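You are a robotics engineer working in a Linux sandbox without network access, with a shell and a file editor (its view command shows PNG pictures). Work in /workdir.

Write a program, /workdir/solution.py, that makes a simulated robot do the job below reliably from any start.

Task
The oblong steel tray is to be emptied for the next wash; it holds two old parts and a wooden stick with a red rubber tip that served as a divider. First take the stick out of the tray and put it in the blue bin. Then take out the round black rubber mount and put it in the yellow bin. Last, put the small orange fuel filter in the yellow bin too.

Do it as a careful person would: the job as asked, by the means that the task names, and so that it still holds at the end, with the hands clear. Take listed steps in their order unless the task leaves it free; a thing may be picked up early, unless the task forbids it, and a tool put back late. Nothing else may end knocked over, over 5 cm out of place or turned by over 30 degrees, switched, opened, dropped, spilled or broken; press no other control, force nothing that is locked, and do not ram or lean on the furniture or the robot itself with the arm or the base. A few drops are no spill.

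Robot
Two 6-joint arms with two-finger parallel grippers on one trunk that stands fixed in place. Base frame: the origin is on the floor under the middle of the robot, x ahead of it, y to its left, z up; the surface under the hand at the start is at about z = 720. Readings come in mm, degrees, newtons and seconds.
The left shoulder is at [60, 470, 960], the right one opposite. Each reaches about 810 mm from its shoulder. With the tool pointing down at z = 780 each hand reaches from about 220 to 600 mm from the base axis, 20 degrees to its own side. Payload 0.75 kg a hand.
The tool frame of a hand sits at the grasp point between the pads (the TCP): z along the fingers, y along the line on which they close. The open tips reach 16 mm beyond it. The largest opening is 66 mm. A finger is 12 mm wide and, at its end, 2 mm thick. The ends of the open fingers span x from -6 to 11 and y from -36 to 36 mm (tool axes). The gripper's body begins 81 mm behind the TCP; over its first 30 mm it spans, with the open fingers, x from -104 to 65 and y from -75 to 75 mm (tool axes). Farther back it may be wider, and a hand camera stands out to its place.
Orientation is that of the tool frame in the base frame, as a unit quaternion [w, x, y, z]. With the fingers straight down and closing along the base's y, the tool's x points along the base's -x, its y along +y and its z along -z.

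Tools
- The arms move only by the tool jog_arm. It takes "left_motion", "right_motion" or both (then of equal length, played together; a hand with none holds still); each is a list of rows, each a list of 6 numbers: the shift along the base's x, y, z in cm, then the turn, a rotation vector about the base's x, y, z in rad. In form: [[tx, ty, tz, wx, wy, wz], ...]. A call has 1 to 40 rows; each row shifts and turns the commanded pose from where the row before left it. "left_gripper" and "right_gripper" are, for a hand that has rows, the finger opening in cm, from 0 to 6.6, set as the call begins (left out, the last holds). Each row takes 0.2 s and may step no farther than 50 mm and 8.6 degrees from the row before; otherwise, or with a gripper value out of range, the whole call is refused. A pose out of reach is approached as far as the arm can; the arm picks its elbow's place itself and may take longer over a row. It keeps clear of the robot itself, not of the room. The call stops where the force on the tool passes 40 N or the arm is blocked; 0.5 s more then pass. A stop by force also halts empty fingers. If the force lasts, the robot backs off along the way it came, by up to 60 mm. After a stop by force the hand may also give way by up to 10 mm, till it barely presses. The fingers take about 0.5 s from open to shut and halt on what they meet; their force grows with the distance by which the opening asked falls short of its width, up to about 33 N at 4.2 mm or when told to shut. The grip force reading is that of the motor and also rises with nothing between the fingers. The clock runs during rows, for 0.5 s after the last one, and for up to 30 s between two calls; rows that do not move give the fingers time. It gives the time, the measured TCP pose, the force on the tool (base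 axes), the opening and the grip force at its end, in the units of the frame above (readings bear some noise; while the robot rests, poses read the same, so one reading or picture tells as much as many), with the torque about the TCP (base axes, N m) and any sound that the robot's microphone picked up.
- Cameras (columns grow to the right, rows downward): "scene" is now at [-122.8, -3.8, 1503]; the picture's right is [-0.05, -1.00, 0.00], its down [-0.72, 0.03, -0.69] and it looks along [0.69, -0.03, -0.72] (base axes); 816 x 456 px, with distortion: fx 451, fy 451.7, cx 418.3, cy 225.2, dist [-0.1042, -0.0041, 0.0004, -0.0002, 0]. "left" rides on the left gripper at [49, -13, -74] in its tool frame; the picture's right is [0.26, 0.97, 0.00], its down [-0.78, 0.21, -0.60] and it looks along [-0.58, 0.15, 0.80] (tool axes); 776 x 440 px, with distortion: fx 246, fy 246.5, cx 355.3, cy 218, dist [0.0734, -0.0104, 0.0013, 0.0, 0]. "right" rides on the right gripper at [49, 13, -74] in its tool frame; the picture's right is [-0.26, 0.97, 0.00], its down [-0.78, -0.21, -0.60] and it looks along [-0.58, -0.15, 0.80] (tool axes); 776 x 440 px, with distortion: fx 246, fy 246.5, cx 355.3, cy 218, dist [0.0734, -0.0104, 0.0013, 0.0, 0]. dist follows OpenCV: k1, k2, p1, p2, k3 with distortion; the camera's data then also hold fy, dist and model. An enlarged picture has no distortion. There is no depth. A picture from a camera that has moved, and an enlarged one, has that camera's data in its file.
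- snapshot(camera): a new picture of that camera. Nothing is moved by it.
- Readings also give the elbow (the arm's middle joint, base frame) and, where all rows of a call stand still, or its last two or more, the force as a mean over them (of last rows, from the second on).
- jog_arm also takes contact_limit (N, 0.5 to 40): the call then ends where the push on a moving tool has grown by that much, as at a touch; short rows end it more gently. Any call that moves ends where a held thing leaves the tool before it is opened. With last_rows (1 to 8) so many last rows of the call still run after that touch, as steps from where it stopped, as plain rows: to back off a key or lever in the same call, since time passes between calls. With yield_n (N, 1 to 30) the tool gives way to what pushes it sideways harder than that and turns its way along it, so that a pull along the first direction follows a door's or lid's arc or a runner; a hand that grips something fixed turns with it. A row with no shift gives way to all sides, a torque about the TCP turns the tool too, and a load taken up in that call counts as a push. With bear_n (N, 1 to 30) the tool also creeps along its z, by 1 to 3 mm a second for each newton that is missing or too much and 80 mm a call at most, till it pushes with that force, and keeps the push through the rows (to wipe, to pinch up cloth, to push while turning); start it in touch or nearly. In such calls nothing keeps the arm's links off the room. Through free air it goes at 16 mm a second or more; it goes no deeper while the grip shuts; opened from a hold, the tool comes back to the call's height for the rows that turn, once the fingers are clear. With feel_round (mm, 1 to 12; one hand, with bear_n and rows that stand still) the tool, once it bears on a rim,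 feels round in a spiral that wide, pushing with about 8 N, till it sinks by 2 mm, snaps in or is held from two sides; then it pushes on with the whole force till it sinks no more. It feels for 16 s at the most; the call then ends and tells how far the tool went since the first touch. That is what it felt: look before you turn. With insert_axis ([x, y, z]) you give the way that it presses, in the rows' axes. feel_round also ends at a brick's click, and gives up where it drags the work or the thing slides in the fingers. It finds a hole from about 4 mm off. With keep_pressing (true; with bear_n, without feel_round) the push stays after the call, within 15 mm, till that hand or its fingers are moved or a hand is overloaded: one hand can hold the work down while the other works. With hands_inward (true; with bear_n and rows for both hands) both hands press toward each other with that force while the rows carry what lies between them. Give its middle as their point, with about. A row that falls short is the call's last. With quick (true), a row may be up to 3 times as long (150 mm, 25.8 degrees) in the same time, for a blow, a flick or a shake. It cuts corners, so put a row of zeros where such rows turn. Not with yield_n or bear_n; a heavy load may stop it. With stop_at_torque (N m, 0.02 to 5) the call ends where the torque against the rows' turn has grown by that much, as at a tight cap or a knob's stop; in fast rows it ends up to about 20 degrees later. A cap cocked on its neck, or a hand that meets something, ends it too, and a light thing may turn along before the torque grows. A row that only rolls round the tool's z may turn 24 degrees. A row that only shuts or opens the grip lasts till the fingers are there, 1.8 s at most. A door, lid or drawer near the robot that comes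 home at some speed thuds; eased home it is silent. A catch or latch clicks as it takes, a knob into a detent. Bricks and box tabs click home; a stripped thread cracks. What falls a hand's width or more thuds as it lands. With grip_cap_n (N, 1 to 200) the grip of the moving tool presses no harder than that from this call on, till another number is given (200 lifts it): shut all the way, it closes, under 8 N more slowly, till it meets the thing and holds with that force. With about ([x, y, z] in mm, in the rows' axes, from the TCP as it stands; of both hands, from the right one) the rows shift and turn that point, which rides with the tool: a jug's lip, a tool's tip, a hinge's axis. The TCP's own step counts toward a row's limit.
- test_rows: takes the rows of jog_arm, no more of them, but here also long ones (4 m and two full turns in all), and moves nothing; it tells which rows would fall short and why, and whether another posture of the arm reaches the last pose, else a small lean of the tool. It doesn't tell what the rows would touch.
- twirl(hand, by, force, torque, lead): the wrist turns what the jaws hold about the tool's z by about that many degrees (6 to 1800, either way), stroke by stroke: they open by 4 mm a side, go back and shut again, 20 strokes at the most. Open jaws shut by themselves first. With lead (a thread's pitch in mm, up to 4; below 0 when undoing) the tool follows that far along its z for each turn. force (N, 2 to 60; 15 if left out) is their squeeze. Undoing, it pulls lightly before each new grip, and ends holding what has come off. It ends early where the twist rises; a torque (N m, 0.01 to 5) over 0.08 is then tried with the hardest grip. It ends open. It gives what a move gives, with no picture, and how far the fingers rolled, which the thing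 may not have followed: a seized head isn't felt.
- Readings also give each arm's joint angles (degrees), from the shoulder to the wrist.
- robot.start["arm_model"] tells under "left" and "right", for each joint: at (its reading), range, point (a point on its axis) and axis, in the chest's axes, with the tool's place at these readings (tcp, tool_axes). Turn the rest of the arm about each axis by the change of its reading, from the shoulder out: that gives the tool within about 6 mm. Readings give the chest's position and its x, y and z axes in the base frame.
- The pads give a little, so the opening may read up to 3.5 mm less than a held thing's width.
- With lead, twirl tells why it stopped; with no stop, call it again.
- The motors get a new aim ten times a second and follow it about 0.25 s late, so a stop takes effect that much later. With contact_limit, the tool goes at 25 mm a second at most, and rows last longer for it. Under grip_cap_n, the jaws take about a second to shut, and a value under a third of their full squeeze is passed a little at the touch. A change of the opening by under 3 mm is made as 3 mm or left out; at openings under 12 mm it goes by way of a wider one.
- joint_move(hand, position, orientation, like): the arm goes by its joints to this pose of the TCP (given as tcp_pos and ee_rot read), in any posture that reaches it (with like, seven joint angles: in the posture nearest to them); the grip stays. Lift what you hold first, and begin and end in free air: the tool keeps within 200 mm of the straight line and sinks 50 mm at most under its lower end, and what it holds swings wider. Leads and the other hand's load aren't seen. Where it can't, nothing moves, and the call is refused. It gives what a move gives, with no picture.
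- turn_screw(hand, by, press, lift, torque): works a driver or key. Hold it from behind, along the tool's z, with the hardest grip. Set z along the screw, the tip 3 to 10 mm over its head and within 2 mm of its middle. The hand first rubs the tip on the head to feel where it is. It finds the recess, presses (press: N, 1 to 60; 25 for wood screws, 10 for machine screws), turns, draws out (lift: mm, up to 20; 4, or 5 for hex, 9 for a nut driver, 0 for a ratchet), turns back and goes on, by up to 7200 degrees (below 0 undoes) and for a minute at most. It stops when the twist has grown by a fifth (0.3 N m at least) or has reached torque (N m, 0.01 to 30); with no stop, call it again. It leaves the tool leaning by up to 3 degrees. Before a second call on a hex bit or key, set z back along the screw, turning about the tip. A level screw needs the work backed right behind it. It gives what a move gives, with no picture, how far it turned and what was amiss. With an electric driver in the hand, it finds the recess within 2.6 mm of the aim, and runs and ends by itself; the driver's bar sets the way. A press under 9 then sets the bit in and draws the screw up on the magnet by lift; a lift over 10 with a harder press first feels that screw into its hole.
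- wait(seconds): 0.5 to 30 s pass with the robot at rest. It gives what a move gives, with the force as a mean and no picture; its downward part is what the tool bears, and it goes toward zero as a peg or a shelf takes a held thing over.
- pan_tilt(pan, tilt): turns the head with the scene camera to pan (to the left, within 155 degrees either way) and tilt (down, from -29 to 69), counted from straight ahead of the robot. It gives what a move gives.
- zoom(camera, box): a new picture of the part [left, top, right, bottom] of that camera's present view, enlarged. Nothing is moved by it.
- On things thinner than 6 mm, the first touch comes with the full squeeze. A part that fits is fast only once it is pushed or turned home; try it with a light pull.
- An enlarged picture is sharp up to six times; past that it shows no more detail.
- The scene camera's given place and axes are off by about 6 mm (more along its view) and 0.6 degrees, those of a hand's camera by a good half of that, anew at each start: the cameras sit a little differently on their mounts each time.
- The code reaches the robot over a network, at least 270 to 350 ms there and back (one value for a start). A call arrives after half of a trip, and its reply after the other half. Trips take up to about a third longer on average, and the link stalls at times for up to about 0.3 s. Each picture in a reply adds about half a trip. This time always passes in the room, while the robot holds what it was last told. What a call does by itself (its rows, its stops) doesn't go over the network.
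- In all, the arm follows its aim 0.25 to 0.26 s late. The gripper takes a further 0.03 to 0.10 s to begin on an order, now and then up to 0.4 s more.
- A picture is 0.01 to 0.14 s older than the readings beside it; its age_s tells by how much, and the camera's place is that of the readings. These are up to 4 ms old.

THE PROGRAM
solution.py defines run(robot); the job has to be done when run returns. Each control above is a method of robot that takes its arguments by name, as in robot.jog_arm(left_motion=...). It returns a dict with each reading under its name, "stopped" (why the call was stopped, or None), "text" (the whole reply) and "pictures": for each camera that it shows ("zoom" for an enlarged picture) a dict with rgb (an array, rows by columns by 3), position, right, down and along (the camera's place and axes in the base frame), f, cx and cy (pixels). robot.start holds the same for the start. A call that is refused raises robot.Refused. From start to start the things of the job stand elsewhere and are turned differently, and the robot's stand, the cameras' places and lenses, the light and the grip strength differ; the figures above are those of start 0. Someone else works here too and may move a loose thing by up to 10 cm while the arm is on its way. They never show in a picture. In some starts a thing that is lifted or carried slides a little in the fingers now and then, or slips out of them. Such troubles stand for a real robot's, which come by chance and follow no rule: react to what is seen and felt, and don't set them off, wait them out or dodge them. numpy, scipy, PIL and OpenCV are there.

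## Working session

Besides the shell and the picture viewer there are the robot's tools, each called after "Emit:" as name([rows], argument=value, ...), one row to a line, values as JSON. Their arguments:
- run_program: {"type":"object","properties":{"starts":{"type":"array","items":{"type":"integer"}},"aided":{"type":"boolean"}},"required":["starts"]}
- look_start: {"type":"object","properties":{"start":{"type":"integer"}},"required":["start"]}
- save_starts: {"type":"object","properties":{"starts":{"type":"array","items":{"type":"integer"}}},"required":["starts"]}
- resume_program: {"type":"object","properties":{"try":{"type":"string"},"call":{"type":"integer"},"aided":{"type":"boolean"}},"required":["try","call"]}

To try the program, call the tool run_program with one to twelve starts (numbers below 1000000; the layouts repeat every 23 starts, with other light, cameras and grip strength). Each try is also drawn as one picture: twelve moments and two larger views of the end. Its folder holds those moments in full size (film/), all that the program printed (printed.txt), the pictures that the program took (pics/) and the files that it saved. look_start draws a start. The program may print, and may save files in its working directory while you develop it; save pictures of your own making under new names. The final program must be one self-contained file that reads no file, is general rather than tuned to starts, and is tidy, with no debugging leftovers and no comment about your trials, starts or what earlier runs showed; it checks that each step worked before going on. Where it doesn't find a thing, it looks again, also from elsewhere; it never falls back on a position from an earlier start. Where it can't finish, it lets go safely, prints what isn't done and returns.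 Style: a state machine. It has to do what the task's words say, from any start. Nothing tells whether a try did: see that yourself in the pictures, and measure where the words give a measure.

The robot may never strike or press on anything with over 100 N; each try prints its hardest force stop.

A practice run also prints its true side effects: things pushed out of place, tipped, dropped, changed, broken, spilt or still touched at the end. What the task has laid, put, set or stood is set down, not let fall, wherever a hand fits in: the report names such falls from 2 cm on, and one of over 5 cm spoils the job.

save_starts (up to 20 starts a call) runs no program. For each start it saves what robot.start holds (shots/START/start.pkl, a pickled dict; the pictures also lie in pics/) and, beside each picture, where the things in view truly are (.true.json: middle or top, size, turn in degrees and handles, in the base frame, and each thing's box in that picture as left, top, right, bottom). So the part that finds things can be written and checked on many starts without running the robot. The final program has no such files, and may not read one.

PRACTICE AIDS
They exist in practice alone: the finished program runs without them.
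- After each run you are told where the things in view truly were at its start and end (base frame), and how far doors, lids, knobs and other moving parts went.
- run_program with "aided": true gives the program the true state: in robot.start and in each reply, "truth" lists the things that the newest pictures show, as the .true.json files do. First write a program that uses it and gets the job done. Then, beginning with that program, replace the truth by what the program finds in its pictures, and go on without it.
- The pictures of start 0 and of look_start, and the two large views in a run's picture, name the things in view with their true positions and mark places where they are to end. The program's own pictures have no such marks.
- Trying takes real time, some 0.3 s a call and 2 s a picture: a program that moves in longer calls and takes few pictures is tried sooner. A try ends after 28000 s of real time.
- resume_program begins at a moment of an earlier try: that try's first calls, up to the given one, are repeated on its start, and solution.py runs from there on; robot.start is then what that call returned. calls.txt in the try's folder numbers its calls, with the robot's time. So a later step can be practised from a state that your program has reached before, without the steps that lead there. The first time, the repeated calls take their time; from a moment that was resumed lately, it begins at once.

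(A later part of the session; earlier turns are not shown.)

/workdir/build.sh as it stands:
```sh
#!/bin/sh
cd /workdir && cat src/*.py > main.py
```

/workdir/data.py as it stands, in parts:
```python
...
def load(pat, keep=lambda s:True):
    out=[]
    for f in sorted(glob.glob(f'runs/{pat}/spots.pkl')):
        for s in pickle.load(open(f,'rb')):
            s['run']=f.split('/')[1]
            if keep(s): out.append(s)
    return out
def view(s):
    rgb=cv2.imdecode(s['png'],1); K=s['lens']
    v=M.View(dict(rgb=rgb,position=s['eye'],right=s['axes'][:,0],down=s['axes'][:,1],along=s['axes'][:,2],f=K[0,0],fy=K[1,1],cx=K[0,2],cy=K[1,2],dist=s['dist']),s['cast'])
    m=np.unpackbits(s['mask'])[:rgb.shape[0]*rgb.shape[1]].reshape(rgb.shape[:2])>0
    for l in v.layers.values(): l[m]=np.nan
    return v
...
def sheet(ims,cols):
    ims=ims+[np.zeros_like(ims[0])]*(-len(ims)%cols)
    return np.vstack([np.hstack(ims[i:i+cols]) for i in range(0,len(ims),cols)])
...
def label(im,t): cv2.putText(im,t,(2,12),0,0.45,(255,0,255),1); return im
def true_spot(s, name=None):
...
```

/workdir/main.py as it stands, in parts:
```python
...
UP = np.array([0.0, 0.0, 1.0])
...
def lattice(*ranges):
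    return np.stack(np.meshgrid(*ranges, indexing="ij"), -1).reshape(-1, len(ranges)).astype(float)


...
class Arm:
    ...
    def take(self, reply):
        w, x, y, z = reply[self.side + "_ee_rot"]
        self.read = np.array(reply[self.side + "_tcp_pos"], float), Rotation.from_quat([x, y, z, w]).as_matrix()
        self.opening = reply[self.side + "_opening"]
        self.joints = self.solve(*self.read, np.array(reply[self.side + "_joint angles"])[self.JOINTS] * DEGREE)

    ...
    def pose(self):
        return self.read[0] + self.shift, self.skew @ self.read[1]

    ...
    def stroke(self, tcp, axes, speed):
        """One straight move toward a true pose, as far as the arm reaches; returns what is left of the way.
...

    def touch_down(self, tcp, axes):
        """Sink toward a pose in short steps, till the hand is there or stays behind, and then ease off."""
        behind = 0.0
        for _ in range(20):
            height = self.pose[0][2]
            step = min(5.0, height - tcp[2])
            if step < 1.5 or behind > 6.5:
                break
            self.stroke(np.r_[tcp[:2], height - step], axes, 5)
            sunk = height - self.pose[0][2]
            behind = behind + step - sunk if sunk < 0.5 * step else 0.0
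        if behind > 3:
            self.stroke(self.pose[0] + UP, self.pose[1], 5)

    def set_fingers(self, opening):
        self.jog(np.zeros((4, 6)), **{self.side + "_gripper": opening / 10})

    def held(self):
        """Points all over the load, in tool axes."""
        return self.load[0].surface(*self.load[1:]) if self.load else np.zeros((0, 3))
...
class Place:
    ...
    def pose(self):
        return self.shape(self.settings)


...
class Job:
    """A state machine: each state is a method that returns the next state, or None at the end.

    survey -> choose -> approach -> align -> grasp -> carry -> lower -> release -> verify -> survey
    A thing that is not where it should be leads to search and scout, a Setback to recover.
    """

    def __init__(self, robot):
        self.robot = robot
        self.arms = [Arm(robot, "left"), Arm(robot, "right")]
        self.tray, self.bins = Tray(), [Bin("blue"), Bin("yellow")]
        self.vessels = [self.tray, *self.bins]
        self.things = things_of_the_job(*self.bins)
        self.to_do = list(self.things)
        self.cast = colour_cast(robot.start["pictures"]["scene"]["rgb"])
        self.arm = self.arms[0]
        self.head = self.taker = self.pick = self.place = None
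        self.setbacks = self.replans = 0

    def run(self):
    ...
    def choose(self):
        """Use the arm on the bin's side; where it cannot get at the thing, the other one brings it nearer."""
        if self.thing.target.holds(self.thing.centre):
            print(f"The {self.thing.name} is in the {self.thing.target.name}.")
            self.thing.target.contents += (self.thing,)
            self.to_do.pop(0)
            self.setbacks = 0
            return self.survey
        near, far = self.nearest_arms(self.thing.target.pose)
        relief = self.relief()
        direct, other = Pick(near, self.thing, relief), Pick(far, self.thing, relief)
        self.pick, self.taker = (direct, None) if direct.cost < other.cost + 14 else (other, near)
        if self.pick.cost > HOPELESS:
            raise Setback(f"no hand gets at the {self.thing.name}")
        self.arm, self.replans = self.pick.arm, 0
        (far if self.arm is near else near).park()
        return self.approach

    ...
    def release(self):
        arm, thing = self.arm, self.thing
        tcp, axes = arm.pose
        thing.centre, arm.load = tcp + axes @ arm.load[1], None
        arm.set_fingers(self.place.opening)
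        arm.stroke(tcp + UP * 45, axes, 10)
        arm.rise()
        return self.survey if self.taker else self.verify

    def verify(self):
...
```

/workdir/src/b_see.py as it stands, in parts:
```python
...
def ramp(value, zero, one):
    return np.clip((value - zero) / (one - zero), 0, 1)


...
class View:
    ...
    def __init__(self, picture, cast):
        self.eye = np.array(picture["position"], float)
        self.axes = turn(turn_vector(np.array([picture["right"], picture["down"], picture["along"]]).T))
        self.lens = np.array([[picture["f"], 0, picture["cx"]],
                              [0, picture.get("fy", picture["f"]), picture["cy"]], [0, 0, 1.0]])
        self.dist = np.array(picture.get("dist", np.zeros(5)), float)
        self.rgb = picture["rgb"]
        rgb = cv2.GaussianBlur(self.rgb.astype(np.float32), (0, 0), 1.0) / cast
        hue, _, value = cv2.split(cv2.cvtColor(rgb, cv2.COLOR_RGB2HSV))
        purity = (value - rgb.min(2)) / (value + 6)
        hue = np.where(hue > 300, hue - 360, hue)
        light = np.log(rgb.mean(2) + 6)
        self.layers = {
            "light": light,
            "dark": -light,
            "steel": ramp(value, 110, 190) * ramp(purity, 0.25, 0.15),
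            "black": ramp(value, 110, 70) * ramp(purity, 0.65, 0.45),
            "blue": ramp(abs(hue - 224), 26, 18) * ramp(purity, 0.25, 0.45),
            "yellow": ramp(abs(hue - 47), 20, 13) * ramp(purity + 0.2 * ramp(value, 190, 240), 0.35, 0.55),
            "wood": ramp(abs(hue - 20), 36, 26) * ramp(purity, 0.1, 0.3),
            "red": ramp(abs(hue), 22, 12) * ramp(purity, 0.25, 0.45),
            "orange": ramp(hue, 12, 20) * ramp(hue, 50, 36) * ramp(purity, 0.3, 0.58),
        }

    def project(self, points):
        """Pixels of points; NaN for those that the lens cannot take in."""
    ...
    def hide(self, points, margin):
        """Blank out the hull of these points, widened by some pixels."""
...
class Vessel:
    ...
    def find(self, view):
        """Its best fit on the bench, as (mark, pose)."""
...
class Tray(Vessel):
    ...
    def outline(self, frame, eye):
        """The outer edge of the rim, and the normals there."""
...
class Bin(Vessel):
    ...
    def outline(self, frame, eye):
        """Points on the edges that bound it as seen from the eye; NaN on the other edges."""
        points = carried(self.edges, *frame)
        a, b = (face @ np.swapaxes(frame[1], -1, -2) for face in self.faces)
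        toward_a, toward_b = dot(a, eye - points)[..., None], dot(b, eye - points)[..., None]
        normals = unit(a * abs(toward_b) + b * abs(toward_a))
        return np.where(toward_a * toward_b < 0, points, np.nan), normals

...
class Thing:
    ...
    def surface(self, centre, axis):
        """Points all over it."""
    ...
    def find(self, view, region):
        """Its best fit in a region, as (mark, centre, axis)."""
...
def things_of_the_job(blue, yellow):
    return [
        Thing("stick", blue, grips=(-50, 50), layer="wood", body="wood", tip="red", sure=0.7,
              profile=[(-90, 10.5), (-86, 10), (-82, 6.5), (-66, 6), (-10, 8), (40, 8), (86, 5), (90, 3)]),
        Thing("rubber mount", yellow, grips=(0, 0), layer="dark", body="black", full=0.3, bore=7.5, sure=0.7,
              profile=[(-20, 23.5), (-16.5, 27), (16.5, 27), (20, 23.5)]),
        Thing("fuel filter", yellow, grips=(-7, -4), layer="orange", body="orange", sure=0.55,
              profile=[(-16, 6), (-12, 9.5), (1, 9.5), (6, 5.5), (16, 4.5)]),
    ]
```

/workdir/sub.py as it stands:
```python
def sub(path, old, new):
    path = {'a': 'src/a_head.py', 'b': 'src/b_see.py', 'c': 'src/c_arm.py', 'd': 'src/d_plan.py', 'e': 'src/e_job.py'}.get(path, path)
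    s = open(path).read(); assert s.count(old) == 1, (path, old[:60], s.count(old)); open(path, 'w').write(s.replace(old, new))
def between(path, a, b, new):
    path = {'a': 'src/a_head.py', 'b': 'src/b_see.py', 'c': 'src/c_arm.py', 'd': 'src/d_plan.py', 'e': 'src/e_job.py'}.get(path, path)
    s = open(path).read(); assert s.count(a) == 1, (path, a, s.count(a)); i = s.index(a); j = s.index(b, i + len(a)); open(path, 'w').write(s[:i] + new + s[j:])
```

View /workdir/v/m.png

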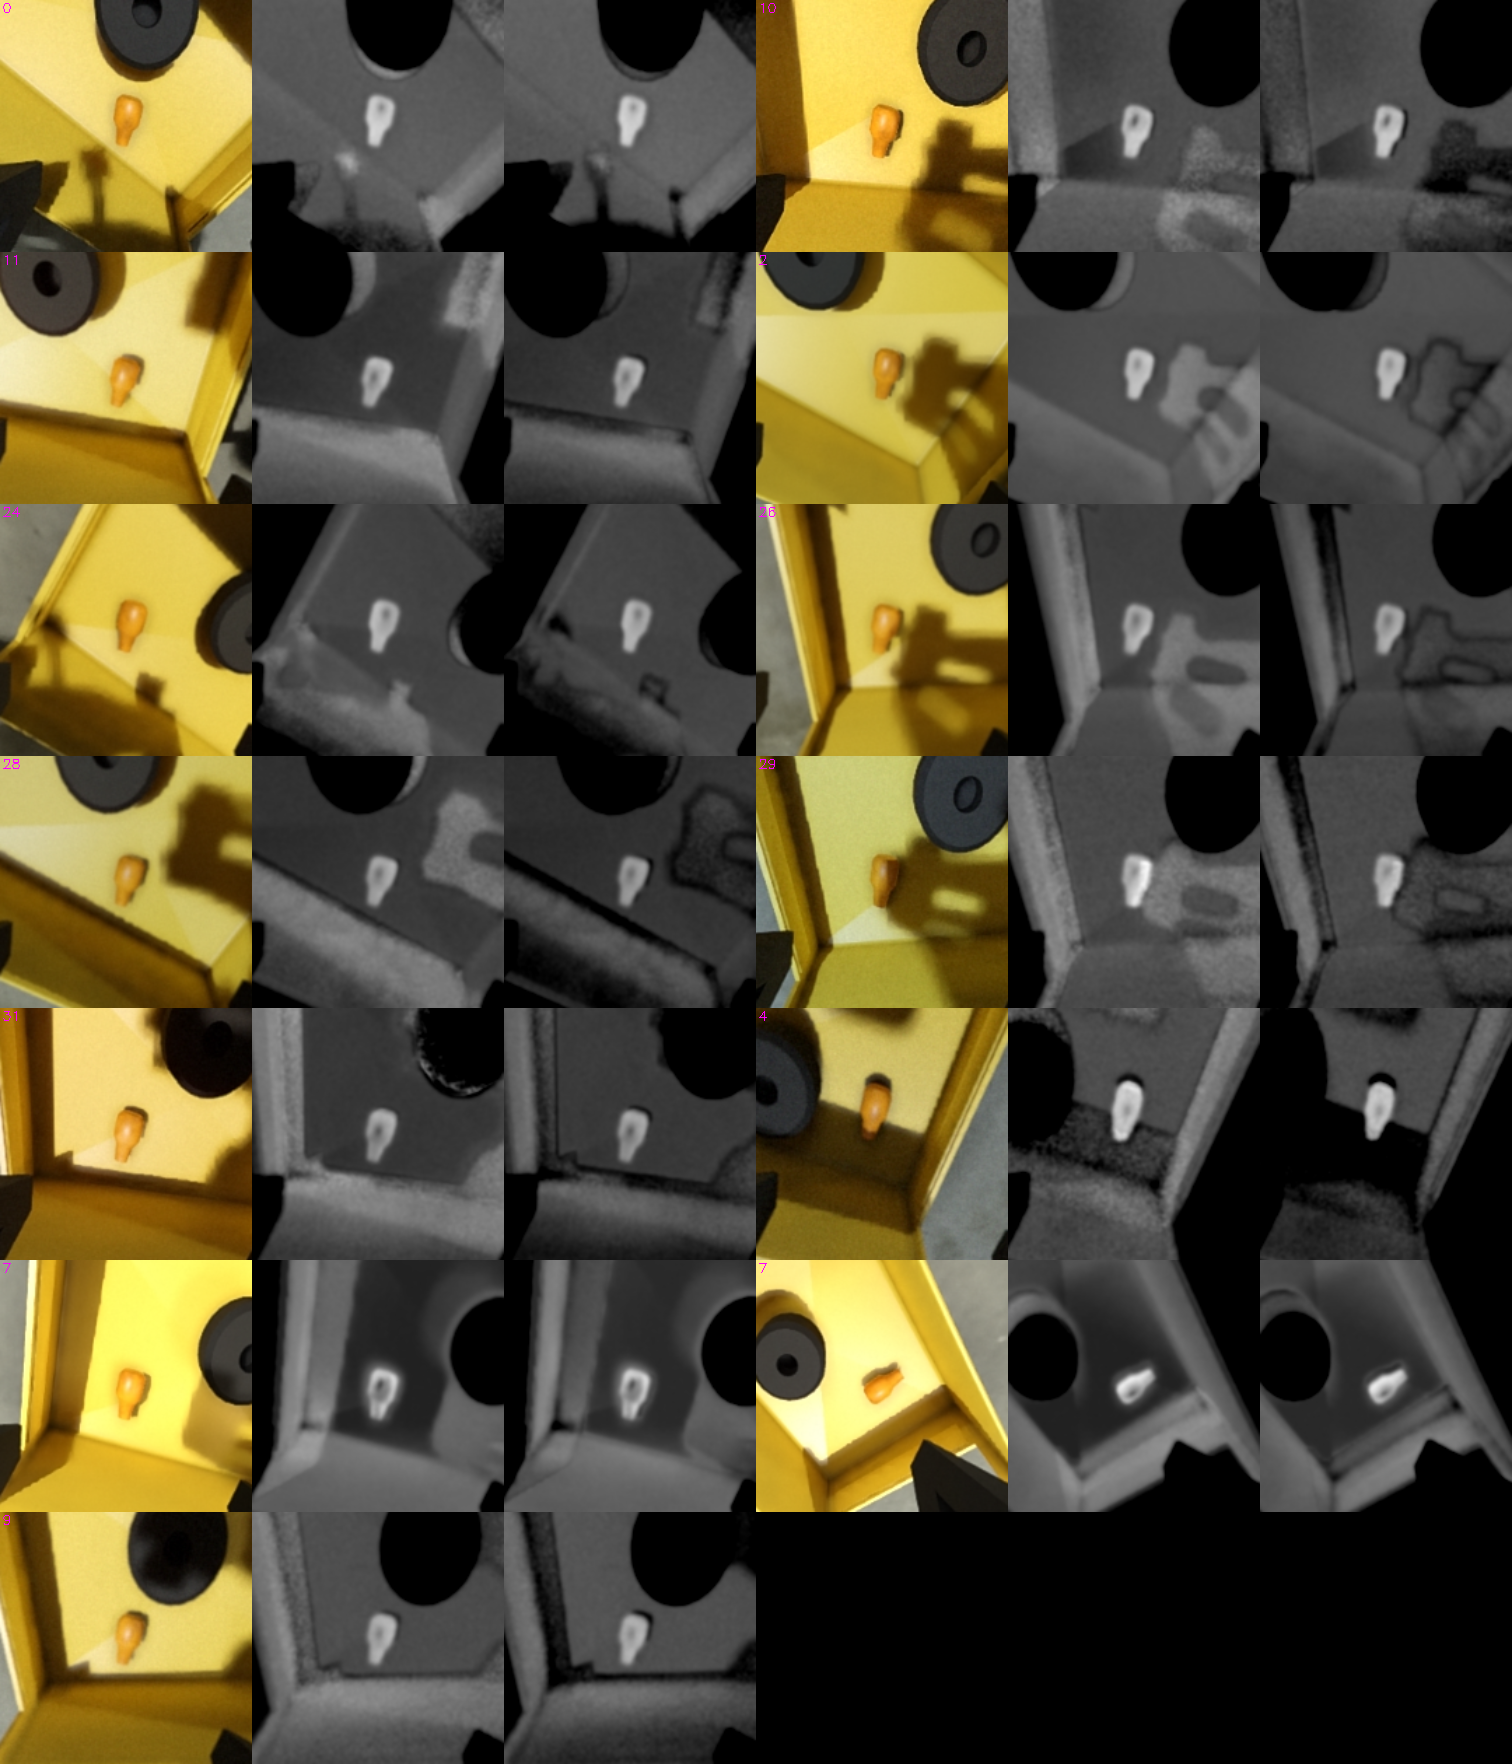

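```bash
cd /workdir && cat > t_spot.py <<'EOF'
import sys,collections
from data import *
from multiprocessing import Pool
name=sys.argv[2]
S=load(sys.argv[1],lambda s:s['thing'].endswith(name) and s['state'] in ('survey','approach','verify','scout','align'))
S=[s for i,s in enumerate(S) if s['state'] in('verify','scout') or i%int(sys.argv[3])==0]
def one(s):
    v=view(s); c=true_spot(s); t=[t for t in M.things_of_the_job(0,0) if t.name==s['thing']][0]
    if c is None or c[2]>770: return None
    pos=t.find(v,s['region']); err=np.linalg.norm(pos[1][:2]-c[:2])
    v.hide(t.surface(pos[1],pos[2]) if err<20 else c+M.lattice([-20,20],[-20,20],[-10,10]),6)
    neg=t.find(v,M.BENCH)
    return s['state'],s['run'][4:],s['n'],pos[0],err,neg[0],neg[1]
with Pool(2) as p: R=[r for r in p.map(one,S) if r]
for st in ('survey','approach','align','verify','scout'):
    r=[x for x in R if x[0]==st]
    if not r: continue
    P=np.array([x[3] for x in r]);E=np.array([x[4] for x in r]);N=np.array([x[5] for x in r])
    print('%-9s n=%d pos min %.2f med %.2f | err med %.1f max %.1f | neg med %.2f max %.2f'%(st,len(r),P.min(),np.median(P),np.median(E),E.max(),np.median(N),N.max()),
      '| worst pos',r[P.argmin()][1:3],'err',r[E.argmax()][1:3],'neg',r[N.argmax()][1:3],r[N.argmax()][6].round())
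EOF
export OMP_NUM_THREADS=1; echo before; python t_spot.py '009_*' filter 3; python t_spot.py '009_*' mount 3
python - <<'EOF'
from sub import *
sub('b','''        light = np.log(rgb.mean(2) + 6)
''','''        light, red, green = np.log(rgb.mean(2) + 6), np.log(rgb[..., 0] + 6), np.log(rgb[..., 1] + 6)
        glow = red - green + 0.35 * (red - 5.4)      # yellow turns brown in the shade, but does not glow
''')
sub('b','''"dark": -light,''','''"dark": -light - 0.5 * ramp(purity, 0.4, 0.7),''')
sub('b','''ramp(value, 110, 70) * ramp(purity, 0.65, 0.45)''','''ramp(value, 135, 95) * ramp(purity, 0.65, 0.45)''')
sub('b','''ramp(hue, 12, 20) * ramp(hue, 50, 36) * ramp(purity, 0.3, 0.58)''','''ramp(hue, 12, 20) * ramp(glow, 0.12, 0.32) * ramp(purity, 0.3, 0.58)''')
EOF
./build.sh; echo after; python t_spot.py '009_*' filter 3; python t_spot.py '009_*' mount 3;  python t_spot.py '009_*' stick 5
```

```text
before
survey    n=18 pos min 0.98 med 0.99 | err med 3.5 max 10.6 | neg med 0.56 max 0.65 | worst pos ('start9', 161) err ('start9', 41) neg ('start29', 120) [544. 321. 732.]
approach  n=3 pos min 0.85 med 0.90 | err med 2.3 max 2.9 | neg med 0.44 max 0.57 | worst pos ('start26', 121) err ('start26', 121) neg ('start7', 121) [454. 394. 732.]
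align     n=9 pos min 0.93 med 0.98 | err med 6.0 max 12.1 | neg med 0.37 max 0.52 | worst pos ('start24', 141) err ('start29', 128) neg ('start31', 90) [405. 223. 732.]
verify    n=12 pos min 0.54 med 0.69 | err med 3.3 max 119.6 | neg med 0.59 max 0.72 | worst pos ('start29', 163) err ('start28', 162) neg ('start4', 157) [319. 291. 732.]
scout     n=1 pos min 0.72 med 0.72 | err med 1.9 max 1.9 | neg med 0.62 max 0.62 | worst pos ('start7', 157) err ('start7', 157) neg ('start7', 157) [331. 250. 732.]
survey    n=12 pos min 0.94 med 0.96 | err med 4.0 max 7.6 | neg med 0.63 max 0.72 | worst pos ('start31', 5) err ('start9', 41) neg ('start26', 5) [348. 296. 744.]
approach  n=5 pos min 0.99 med 0.99 | err med 2.4 max 5.4 | neg med 0.75 max 0.80 | worst pos ('start26', 84) err ('start9', 122) neg ('start26', 84) [351. -44. 744.]
align     n=7 pos min 0.89 med 0.92 | err med 3.0 max 6.9 | neg med 0.69 max 0.77 | worst pos ('start10', 90) err ('start29', 89) neg ('start10', 90) [ 694. -274.  750.]
verify    n=12 pos min 0.76 med 0.83 | err med 3.7 max 6.9 | neg med 0.67 max 0.74 | worst pos ('start4', 117) err ('start28', 120) neg ('start10', 117) [ 637. -357.  750.]
after
survey    n=18 pos min 0.67 med 0.80 | err med 2.5 max 9.4 | neg med 0.05 max 0.16 | worst pos ('start26', 40) err ('start9', 41) neg ('start2', 5) [638. 360. 732.]
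approach  n=3 pos min 0.54 med 0.81 | err med 2.2 max 2.3 | neg med 0.10 max 0.35 | worst pos ('start26', 121) err ('start10', 124) neg ('start7', 121) [450. 411. 732.]
align     n=9 pos min 0.78 med 0.90 | err med 5.5 max 12.3 | neg med 0.00 max 0.00 | worst pos ('start11', 130) err ('start29', 128) neg ('start0', 144) [580. -61. 732.]
verify    n=12 pos min 0.78 med 0.89 | err med 3.1 max 15.3 | neg med 0.29 max 0.40 | worst pos ('start28', 162) err ('start4', 157) neg ('start7', 155) [468. 342. 732.]
scout     n=1 pos min 0.88 med 0.88 | err med 1.1 max 1.1 | neg med 0.31 max 0.31 | worst pos ('start7', 157) err ('start7', 157) neg ('start7', 157) [272. 188. 732.]
survey    n=12 pos min 0.94 med 0.96 | err med 4.0 max 7.6 | neg med 0.64 max 0.73 | worst pos ('start31', 5) err ('start9', 41) neg ('start26', 5) [345. 295. 744.]
approach  n=5 pos min 0.99 med 0.99 | err med 2.4 max 5.4 | neg med 0.76 max 0.81 | worst pos ('start26', 84) err ('start9', 122) neg ('start26', 84) [351. -44. 744.]
align     n=7 pos min 0.89 med 0.92 | err med 3.0 max 6.9 | neg med 0.70 max 0.75 | worst pos ('start10', 90) err ('start29', 89) neg ('start10', 90) [ 690. -269.  750.]
verify    n=12 pos min 0.84 med 0.88 | err med 3.8 max 7.0 | neg med 0.67 max 0.76 | worst pos ('start0', 133) err ('start28', 120) neg ('start10', 117) [ 638. -358.  750.]
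survey    n=4 pos min 1.09 med 1.11 | err med 4.5 max 7.4 | neg med 0.67 max 0.69 | worst pos ('start9', 5) err ('start7', 37) neg ('start0', 5) [403. 310. 734.]
approach  n=6 pos min 0.93 med 1.03 | err med 1.5 max 2.4 | neg med 0.65 max 0.68 | worst pos ('start0', 43) err ('start9', 45) neg ('start9', 80) [426. 268. 734.]
align     n=11 pos min 1.00 med 1.09 | err med 3.5 max 7.1 | neg med 0.52 max 0.69 | worst pos ('start26', 46) err ('start29', 50) neg ('start4', 14) [408. 278. 734.]
verify    n=12 pos min 0.94 med 1.01 | err med 5.2 max 14.6 | neg med 0.48 max 0.63 | worst pos ('start2', 79) err ('start31', 44) neg ('start9', 115) [471. 302. 734.]
```

```bash
cd /workdir && export OMP_NUM_THREADS=1; python - <<'EOF'
from data import *
S=load('009_*',lambda s:s['state'] in('approach',) and s['thing']=='fuel filter' or (s['thing']=='fuel filter' and (s['run'][9:],s['n']) in [('26',40),('29',128),('11',130),('9',41),('4',157),('28',162)]))
ims=[]; t=M.things_of_the_job(0,0)[2]
for s in S:
    v=view(s); c=true_spot(s); f=t.find(v,s['region'])
    rgb=cv2.GaussianBlur(v.rgb.astype(np.float32),(0,0),1)/s['cast']+6
    R,G,B=cv2.split(np.log(rgb)); glow=R-G+.35*(R-5.4)
    im=cv2.resize(v.rgb[...,::-1],None,fx=3,fy=3)
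    for u in v.project(t.outline(f[1][None],f[2][None],v.eye)[0][0]): cv2.circle(im,tuple((u*3+1).round().astype(int)),1,(0,255,0),-1)
    u=(v.project(c[None])[0]*3+1).round().astype(int); cv2.circle(im,tuple(u),2,(255,0,0),-1); r=120
    im=cv2.copyMakeBorder(im,r,r,r,r,0)[u[1]:u[1]+2*r,u[0]:u[0]+2*r]
    ins=v.project(f[1][None]+np.linspace(-10,10,9)[:,None]*f[2]).round().astype(int)
    ims+= [label(im.copy(),s['run'][9:]+s['state'][:3]+' %.2f g%.2f'%(f[0],np.median(glow[ins[:,1],ins[:,0]])))]
cv2.imwrite('v/m.png',sheet(ims,6))
EOF
```

```text
(no output)
```

View /workdir/v/m.png

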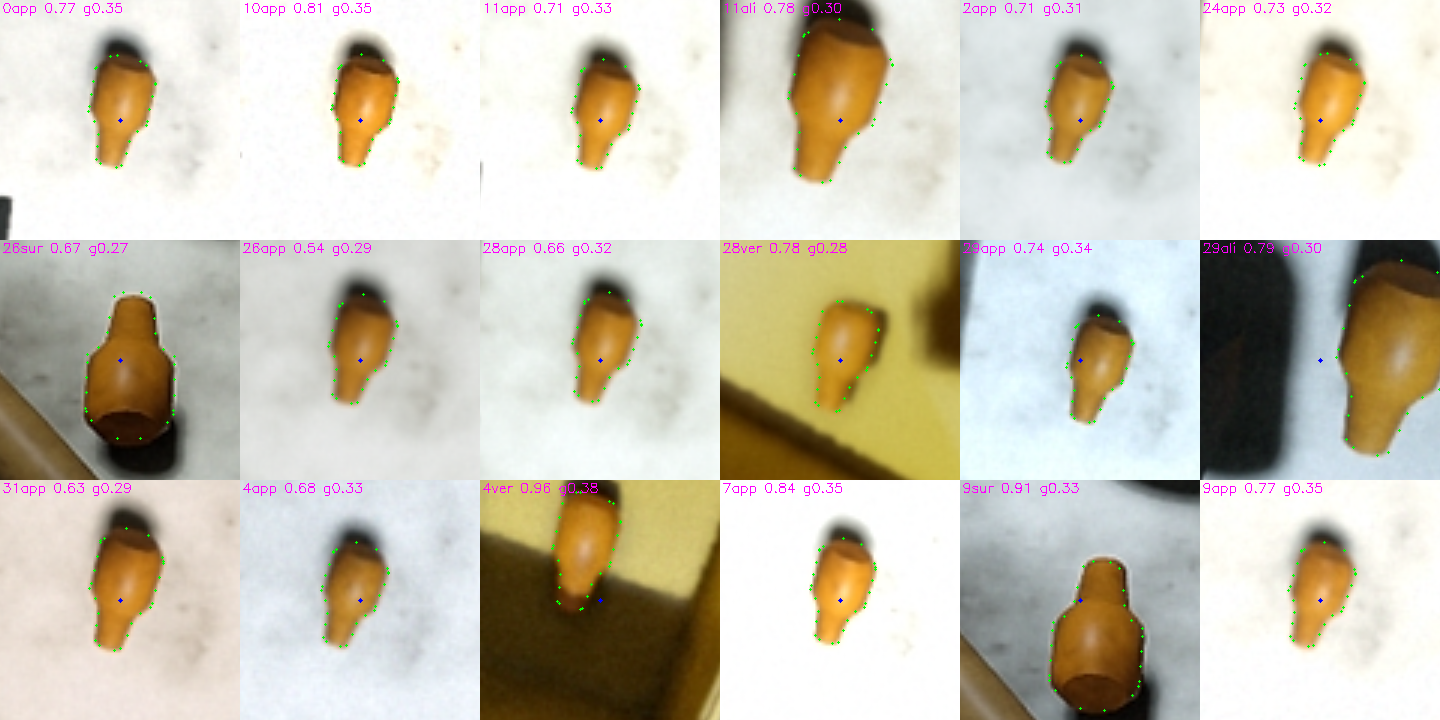

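```bash
cd /workdir && export OMP_NUM_THREADS=1; python - <<'EOF'
from sub import *
sub('b','ramp(glow, 0.12, 0.32)','ramp(glow, 0.1, 0.28)')
sub('b','0.35 * (red - 5.4)','0.3 * (red - 5.4)')
sub('b','layer="orange", body="orange", sure=0.55','layer="orange", body="orange", full=0.7, sure=0.55')
EOF
./build.sh; python t_spot.py '009_*' filter 1; grep -A22 "APPROACH fuel" runs/009_start29/log.txt | cut -c1-140
```

```text
survey    n=49 pos min 0.89 med 0.97 | err med 2.2 max 9.2 | neg med 0.32 max 0.45 | worst pos ('start26', 118) err ('start9', 41) neg ('start31', 47) [562. 259. 732.]
approach  n=12 pos min 0.78 med 0.88 | err med 2.6 max 6.4 | neg med 0.30 max 0.59 | worst pos ('start26', 121) err ('start29', 124) neg ('start7', 121) [446. 398. 732.]
align     n=24 pos min 0.92 med 0.99 | err med 5.5 max 12.4 | neg med 0.00 max 0.16 | worst pos ('start29', 126) err ('start29', 128) neg ('start0', 142) [469. 484. 732.]
verify    n=12 pos min 0.91 med 0.98 | err med 3.1 max 15.3 | neg med 0.57 max 0.60 | worst pos ('start7', 155) err ('start4', 157) neg ('start7', 155) [433. 392. 732.]
scout     n=1 pos min 0.96 med 0.96 | err med 1.8 max 1.8 | neg med 0.56 max 0.56 | worst pos ('start7', 157) err ('start7', 157) neg ('start7', 157) [267. 206. 732.]
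 236.2 #120 APPROACH fuel filter
 244.6 #121     > l [367  36 898] err [ -1.6   3.7 -10.5] rot 1.6 yaw 2 lean 4 w 66.1
 245.9 #122     > l [367  36 898] err [-1.6  0.1 -1.4] rot 0.6 yaw 2 lean 4 w 66.1
 247.7 #123     fingers l 45 -> 45.1 [365.3  35.8 898.7]
 247.7 #124    look left mark 69 shift [18.2  6.7 -0.3] skew [-1.2 -1.2 -0.9] lens [-2. -2. -3.]
 247.7 #124    spot fuel filter 0.90 [411.1  32.9 732.5] [ 1. -0.  0.]
 247.7 #124 ALIGN fuel filter
 252.2 #125     > l [404  34 814] err [-1.7  1.6 -2.9] rot 0.4 yaw -2 lean 4 w 45.1
 252.2 #126    look left mark 47 shift [17.4  7.9 -1.1] skew [-1.1 -1.6 -0.7] lens [-2. -2. -3.]
 252.2 #126    spot fuel filter 0.97 [408.7  37.4 732.5] [ 1. -0.  0.]
 255.3 #127     > l [401  38 775] err [-0.4  1.6  2.3] rot 0.1 yaw -1 lean 4 w 45.1
 255.3 #128    look left mark 42 shift [16.5  8.3 -1.2] skew [-1.  -1.6 -0.9] lens [-2. -2. -3.]
 255.3 #128    spot fuel filter 0.99 [407.1  38.8 732.5] [ 1. -0.  0.]
 255.3 #128 GRASP fuel filter
 258.9 #129     > l [400  39 750] err [-0.8  1.2 -1.4] rot 0.3 yaw -1 lean 4 w 45.1
 260.3 #130     > l [400  39 743] err [1.4 0.6 1. ] rot 0.4 yaw -1 lean 4 w 45.1
 261.7 #131     > l [400  39 739] err [0.6 0.1 0.1] rot 0.4 yaw -1 lean 4 w 45.1
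 263.0 #132     > l [400  39 737] err [0.4 0.  2. ] rot 0.2 yaw -1 lean 4 w 45.1
 264.2 #133     > l [400  39 737] err [ 1.  -1.3  1.7] rot 0.2 yaw -1 lean 4 w 45.1
 265.4 #134     > l [400  39 737] err [ 1.1 -1.1  1.7] rot 0.2 yaw -1 lean 4 w 44.8
 266.8 #135     > l [400  39 737] err [ 1.  -0.8  1.8] rot 0.7 yaw -1 lean 4 w 44.4
 268.0 #136     > l [401  39 739] err [-0.5  0.8 -1. ] rot 0.4 yaw -1 lean 5 w 44.8
 269.8 #137     fingers l 0 -> 17.8 [399.   41.1 738.4]
```

```bash
cd /workdir && python - <<'EOF'
from sub import *
sub('b','full=0.7, sure=0.55','full=0.7, sure=0.66')
between('c','    def touch_down(self','    def set_fingers','''    def touch_down(self, tcp, axes):
        """Sink toward a pose in short steps, till the hand is there or is borne up, and then ease off."""
        behind, friction = 0.0, np.inf
        for _ in range(20):
            height = self.pose[0][2]
            step = min(3.5, height - tcp[2])
            if step < 1.5:
                return
            self.stroke(np.r_[tcp[:2], height - step], axes, 3)
            sunk = height - self.pose[0][2]
            if sunk > 0.5 * step:
                behind, friction = 0.0, min(friction, self.lift)
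            else:
                behind += step - sunk
            if self.lift > friction + (4 if behind else 8) or behind > 6:
                break
        self.stroke(self.pose[0] + UP, self.pose[1], 5)

''')
sub('c','''        self.opening = reply[self.side + "_opening"]
''','''        self.opening, self.lift = reply[self.side + "_opening"], reply[self.side + "_contact_force"][2]
''')
sub('e','''if direct.cost < other.cost + 14 else''','''if direct.cost < other.cost + 14 + 25 * self.relays else''')
sub('e','''        self.setbacks = self.replans = 0
''','''        self.setbacks = self.replans = self.relays = 0
''')
sub('e','''            self.setbacks = 0
            return self.survey''','''            self.setbacks = self.relays = 0
            return self.survey''')
sub('e','''        return self.survey if self.taker else self.verify
''','''        self.relays += bool(self.taker)
        return self.survey if self.taker else self.verify
''')
EOF
./build.sh; python -c "import main"
```

```text
(no output)
```

Emit:
run_program(starts=[3,23,25,27,30,32,33,34,46,47,48,49], aided=true)

```text
start 3: the program ran to its end; ended at 320 s after 157 calls; force stops 0; side effects: none; picture: runs/010_start3/film.png
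truly, at the start (base frame, mm): lapping stick middle [467.0, 84.0, 733.0], turned -90.0 degrees; parts bin middle [399.0, -193.0, 782.0], turned -118.0 degrees; rubber engine mount middle [471.0, 21.0, 744.0], turned -90.0 degrees; parts bin middle [457.0, 411.0, 782.0], turned 122.0 degrees; orange fuel filter middle [387.0, 29.0, 733.0], turned -90.0 degrees; steel wash tray middle [420.0, 60.0, 741.0], turned -90.0 degrees
truly, at the end (base frame, mm): lapping stick middle [400.0, -183.0, 733.0], turned 82.0 degrees; parts bin middle [399.0, -193.0, 783.0], turned -118.0 degrees; rubber engine mount middle [473.0, 387.0, 744.0], turned -73.0 degrees; parts bin middle [457.0, 411.0, 782.0], turned 122.0 degrees; orange fuel filter middle [485.0, 462.0, 734.0], turned -159.0 degrees
truly, parts that move: scooter wheel turns from 0 (shut) to 360 (open) degrees: 0 at the start, 0 to 0 on the way, 0 at the end
t=320 picks=4 setbacks=0 left=0

start 23: the program ran to its end; ended at 337 s after 168 calls; force stops 0; side effects: none; picture: runs/010_start23/film.png
truly, at the start (base frame, mm): lapping stick middle [467.0, 84.0, 733.0], turned -90.0 degrees; parts bin middle [318.0, -219.0, 782.0], turned -1.0 degrees; rubber engine mount middle [471.0, 21.0, 744.0], turned -90.0 degrees; parts bin middle [471.0, 406.0, 782.0], turned -18.0 degrees; orange fuel filter middle [387.0, 29.0, 733.0], turned -90.0 degrees; steel wash tray middle [420.0, 60.0, 741.0], turned -90.0 degrees; T-handle scraper middle [782.0, 99.0, 914.0], turned 177.0 degrees; small rag middle [748.0, -203.0, 898.0], its own corners [[687.0, -173.0, 891.0], [709.0, -247.0, 877.0], [809.0, -234.0, 909.0], [790.0, -155.0, 901.0]], 79% lying open; cylinder head middle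 [800.0, 233.0, 960.0], turned -90.0 degrees
truly, at the end (base frame, mm): lapping stick middle [311.0, -224.0, 733.0], turned 163.0 degrees; parts bin middle [318.0, -219.0, 783.0], turned -1.0 degrees; rubber engine mount middle [496.0, 397.0, 744.0], turned -77.0 degrees; parts bin middle [473.0, 406.0, 782.0], turned -18.0 degrees; orange fuel filter middle [478.0, 338.0, 733.0], turned -113.0 degrees
truly, parts that move: scooter wheel turns from 0 (shut) to 360 (open) degrees: 0 at the start, 0 to 0 on the way, 0 at the end
t=337 picks=4 setbacks=1 left=0

start 25: the program ran to its end; ended at 356 s after 176 calls; force stops 0; side effects: none; picture: runs/010_start25/film.png
truly, at the start (base frame, mm): lapping stick middle [517.0, 84.0, 733.0], turned -90.0 degrees; parts bin middle [431.0, -178.0, 782.0], turned 88.0 degrees; rubber engine mount middle [521.0, 21.0, 744.0], turned -90.0 degrees; parts bin middle [512.0, 348.0, 782.0], turned 95.0 degrees; orange fuel filter middle [437.0, 29.0, 733.0], turned -90.0 degrees; steel wash tray middle [470.0, 60.0, 741.0], turned -90.0 degrees
truly, at the end (base frame, mm): lapping stick middle [428.0, -171.0, 733.0], turned 103.0 degrees; parts bin middle [431.0, -178.0, 783.0], turned 88.0 degrees; rubber engine mount middle [528.0, 329.0, 744.0], turned -146.0 degrees; parts bin middle [512.0, 348.0, 782.0], turned 95.0 degrees; orange fuel filter middle [562.0, 382.0, 734.0], turned -3.0 degrees
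truly, parts that move: scooter wheel turns from 0 (shut) to 360 (open) degrees: 0 at the start, 0 to 0 on the way, 0 at the end
t=356 picks=4 setbacks=1 left=0

start 27: the program ran to its end; ended at 314 s after 159 calls; force stops 0; side effects: none; picture: runs/010_start27/film.png
truly, at the start (base frame, mm): lapping stick middle [467.0, 84.0, 733.0], turned -90.0 degrees; parts bin middle [386.0, -285.0, 782.0], turned -147.0 degrees; rubber engine mount middle [471.0, 21.0, 744.0], turned -90.0 degrees; parts bin middle [338.0, 312.0, 782.0], turned 173.0 degrees; orange fuel filter middle [387.0, 29.0, 733.0], turned -90.0 degrees; steel wash tray middle [420.0, 60.0, 741.0], turned -90.0 degrees; T-handle scraper middle [782.0, 99.0, 914.0], turned 177.0 degrees; small rag middle [748.0, -203.0, 898.0], its own corners [[687.0, -173.0, 891.0], [709.0, -247.0, 877.0], [809.0, -234.0, 909.0], [790.0, -155.0, 901.0]], 79% lying open; narrow oily rag middle [767.0, -104.0, 901.0], its own corners [[691.0, -115.0, 887.0], [762.0, -181.0, 896.0], [837.0, -97.0, 921.0], [763.0, -31.0, 916.0]], 76% lying open
truly, at the end (base frame, mm): lapping stick middle [410.0, -283.0, 733.0], turned -129.0 degrees; parts bin middle [386.0, -285.0, 783.0], turned -147.0 degrees; rubber engine mount middle [354.0, 311.0, 744.0], turned -27.0 degrees; parts bin middle [339.0, 314.0, 782.0], turned 173.0 degrees; orange fuel filter middle [365.0, 383.0, 734.0], turned -94.0 degrees
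t=314 picks=4 setbacks=0 left=0

start 30: the program ran to its end; ended at 324 s after 158 calls; force stops 0; side effects: none; picture: runs/010_start30/film.png
truly, at the start (base frame, mm): lapping stick middle [517.0, 84.0, 733.0], turned -90.0 degrees; parts bin middle [509.0, -255.0, 782.0], turned 132.0 degrees; rubber engine mount middle [521.0, 21.0, 744.0], turned -90.0 degrees; parts bin middle [358.0, 277.0, 782.0], turned 109.0 degrees; orange fuel filter middle [437.0, 29.0, 733.0], turned -90.0 degrees; steel wash tray middle [470.0, 60.0, 741.0], turned -90.0 degrees
truly, at the end (base frame, mm): lapping stick middle [517.0, -255.0, 733.0], turned -24.0 degrees; parts bin middle [509.0, -255.0, 783.0], turned 132.0 degrees; rubber engine mount middle [372.0, 250.0, 744.0], turned -87.0 degrees; parts bin middle [359.0, 276.0, 782.0], turned 109.0 degrees; orange fuel filter middle [401.0, 320.0, 733.0], turned 14.0 degrees
t=323 picks=4 setbacks=0 left=0

start 32: the program ran to its end; ended at 335 s after 162 calls; force stops 0; side effects: none; picture: runs/010_start32/film.png
truly, at the start (base frame, mm): lapping stick middle [517.0, 134.0, 733.0], turned -90.0 degrees; parts bin middle [476.0, -246.0, 782.0], turned 2.0 degrees; rubber engine mount middle [521.0, 71.0, 744.0], turned -90.0 degrees; parts bin middle [443.0, 330.0, 782.0], turned 85.0 degrees; orange fuel filter middle [437.0, 79.0, 733.0], turned -90.0 degrees; steel wash tray middle [470.0, 110.0, 741.0], turned -90.0 degrees; T-handle scraper middle [832.0, 149.0, 914.0], turned 177.0 degrees
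truly, at the end (base frame, mm): lapping stick middle [521.0, -262.0, 733.0], turned -6.0 degrees; parts bin middle [476.0, -246.0, 783.0], turned 2.0 degrees; rubber engine mount middle [440.0, 300.0, 744.0], turned -122.0 degrees; parts bin middle [443.0, 330.0, 782.0], turned 85.0 degrees; orange fuel filter middle [502.0, 348.0, 734.0], turned -23.0 degrees
t=335 picks=4 setbacks=0 left=0

start 33: the program ran to its end; ended at 314 s after 156 calls; force stops 0; side effects: none; picture: runs/010_start33/film.png
truly, at the start (base frame, mm): lapping stick middle [467.0, 84.0, 733.0], turned -90.0 degrees; parts bin middle [351.0, -266.0, 782.0], turned -157.0 degrees; rubber engine mount middle [471.0, 21.0, 744.0], turned -90.0 degrees; parts bin middle [425.0, 409.0, 782.0], turned -63.0 degrees; orange fuel filter middle [387.0, 29.0, 733.0], turned -90.0 degrees; steel wash tray middle [420.0, 60.0, 741.0], turned -90.0 degrees; T-handle scraper middle [782.0, 99.0, 914.0], turned 177.0 degrees; narrow oily rag middle [767.0, -104.0, 901.0], its own corners [[691.0, -115.0, 887.0], [762.0, -181.0, 896.0], [837.0, -97.0, 921.0], [763.0, -31.0, 916.0]], 76% lying open; small rag middle [748.0, -203.0, 898.0], its own corners [[687.0, -173.0, 891.0], [709.0, -247.0, 877.0], [809.0, -234.0, 909.0], [790.0, -155.0, 901.0]], 79% lying open
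truly, at the end (base frame, mm): lapping stick middle [349.0, -271.0, 733.0], turned -136.0 degrees; parts bin middle [351.0, -266.0, 783.0], turned -157.0 degrees; rubber engine mount middle [446.0, 383.0, 744.0], turned -75.0 degrees; parts bin middle [426.0, 409.0, 782.0], turned -63.0 degrees; orange fuel filter middle [367.0, 409.0, 733.0], turned 22.0 degrees
t=314 picks=4 setbacks=0 left=0

start 34: the program ran to its end; ended at 315 s after 160 calls; force stops 0; side effects: none; picture: runs/010_start34/film.png
truly, at the start (base frame, mm): lapping stick middle [467.0, 84.0, 733.0], turned -90.0 degrees; parts bin middle [474.0, -204.0, 782.0], turned -69.0 degrees; rubber engine mount middle [471.0, 21.0, 744.0], turned -90.0 degrees; parts bin middle [367.0, 312.0, 782.0], turned -103.0 degrees; orange fuel filter middle [387.0, 29.0, 733.0], turned -90.0 degrees; steel wash tray middle [420.0, 60.0, 741.0], turned -90.0 degrees; T-handle scraper middle [782.0, 99.0, 914.0], turned 177.0 degrees; cylinder head middle [800.0, 233.0, 960.0], turned -90.0 degrees; cream-handled pick middle [785.0, 73.0, 913.0], turned -6.0 degrees; split pin middle [677.0, 155.0, 721.0], turned -152.0 degrees
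truly, at the end (base frame, mm): lapping stick middle [477.0, -186.0, 733.0], turned 86.0 degrees; parts bin middle [474.0, -204.0, 783.0], turned -69.0 degrees; rubber engine mount middle [348.0, 290.0, 744.0], turned -101.0 degrees; parts bin middle [367.0, 312.0, 782.0], turned -103.0 degrees; orange fuel filter middle [327.0, 354.0, 734.0], turned -4.0 degrees
t=315 picks=4 setbacks=0 left=0

start 46: the program ran to its end; ended at 316 s after 158 calls; force stops 0; side effects: none; picture: runs/010_start46/film.png
truly, at the start (base frame, mm): lapping stick middle [467.0, 84.0, 733.0], turned -90.0 degrees; parts bin middle [318.0, -219.0, 782.0], turned -1.0 degrees; rubber engine mount middle [471.0, 21.0, 744.0], turned -90.0 degrees; parts bin middle [471.0, 406.0, 782.0], turned -18.0 degrees; orange fuel filter middle [387.0, 29.0, 733.0], turned -90.0 degrees; steel wash tray middle [420.0, 60.0, 741.0], turned -90.0 degrees; T-handle scraper middle [782.0, 99.0, 914.0], turned 177.0 degrees
truly, at the end (base frame, mm): lapping stick middle [326.0, -228.0, 733.0], turned 168.0 degrees; parts bin middle [318.0, -219.0, 783.0], turned -1.0 degrees; rubber engine mount middle [495.0, 396.0, 744.0], turned -32.0 degrees; parts bin middle [472.0, 407.0, 782.0], turned -18.0 degrees; orange fuel filter middle [484.0, 332.0, 734.0], turned -110.0 degrees
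truly, parts that move: scooter wheel turns from 0 (shut) to 360 (open) degrees: 0 at the start, 0 to 0 on the way, 0 at the end
t=316 picks=4 setbacks=0 left=0

start 47: the program ran to its end; ended at 343 s after 163 calls; force stops 0; side effects: none; picture: runs/010_start47/film.png
truly, at the start (base frame, mm): lapping stick middle [517.0, 134.0, 733.0], turned -90.0 degrees; parts bin middle [371.0, -102.0, 782.0], turned -77.0 degrees; rubber engine mount middle [521.0, 71.0, 744.0], turned -90.0 degrees; parts bin middle [548.0, 360.0, 782.0], turned -175.0 degrees; orange fuel filter middle [437.0, 79.0, 733.0], turned -90.0 degrees; steel wash tray middle [470.0, 110.0, 741.0], turned -90.0 degrees
truly, at the end (base frame, mm): lapping stick middle [359.0, -87.0, 733.0], turned 120.0 degrees; parts bin middle [371.0, -102.0, 783.0], turned -76.0 degrees; rubber engine mount middle [574.0, 365.0, 744.0], turned -11.0 degrees; parts bin middle [549.0, 360.0, 782.0], turned -175.0 degrees; orange fuel filter middle [522.0, 375.0, 734.0], turned 102.0 degrees
t=343 picks=4 setbacks=0 left=0

start 48: the program ran to its end; ended at 342 s after 165 calls; force stops 0; side effects: none; picture: runs/010_start48/film.png
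truly, at the start (base frame, mm): lapping stick middle [517.0, 84.0, 733.0], turned -90.0 degrees; parts bin middle [431.0, -178.0, 782.0], turned 88.0 degrees; rubber engine mount middle [521.0, 21.0, 744.0], turned -90.0 degrees; parts bin middle [512.0, 348.0, 782.0], turned 95.0 degrees; orange fuel filter middle [437.0, 29.0, 733.0], turned -90.0 degrees; steel wash tray middle [470.0, 60.0, 741.0], turned -90.0 degrees; T-handle scraper middle [832.0, 99.0, 914.0], turned 177.0 degrees
truly, at the end (base frame, mm): lapping stick middle [443.0, -168.0, 733.0], turned 73.0 degrees; parts bin middle [431.0, -177.0, 783.0], turned 88.0 degrees; rubber engine mount middle [525.0, 320.0, 744.0], turned -103.0 degrees; parts bin middle [512.0, 348.0, 782.0], turned 95.0 degrees; orange fuel filter middle [569.0, 381.0, 734.0], turned -12.0 degrees
truly, parts that move: scooter wheel turns from 0 (shut) to 360 (open) degrees: 0 at the start, 0 to 0 on the way, 0 at the end
t=342 picks=4 setbacks=0 left=0

start 49: the program ran to its end; ended at 344 s after 164 calls; force stops 0; side effects: none; picture: runs/010_start49/film.png
truly, at the start (base frame, mm): lapping stick middle [467.0, 84.0, 733.0], turned -90.0 degrees; parts bin middle [399.0, -193.0, 782.0], turned -118.0 degrees; rubber engine mount middle [471.0, 21.0, 744.0], turned -90.0 degrees; parts bin middle [457.0, 411.0, 782.0], turned 122.0 degrees; orange fuel filter middle [387.0, 29.0, 733.0], turned -90.0 degrees; steel wash tray middle [420.0, 60.0, 741.0], turned -90.0 degrees; T-handle scraper middle [782.0, 99.0, 914.0], turned 177.0 degrees; narrow oily rag middle [767.0, -104.0, 901.0], its own corners [[691.0, -115.0, 887.0], [762.0, -181.0, 896.0], [837.0, -97.0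, 921.0], [763.0, -31.0, 916.0]], 76% lying open
truly, at the end (base frame, mm): lapping stick middle [393.0, -193.0, 733.0], turned 83.0 degrees; parts bin middle [399.0, -193.0, 783.0], turned -118.0 degrees; rubber engine mount middle [483.0, 399.0, 744.0], turned -70.0 degrees; parts bin middle [457.0, 411.0, 782.0], turned 122.0 degrees; orange fuel filter middle [500.0, 473.0, 734.0], turned 21.0 degrees
truly, parts that move: scooter wheel turns from 0 (shut) to 360 (open) degrees: 0 at the start, 0 to 0 on the way, 0 at the end
t=344 picks=4 setbacks=0 left=0
```

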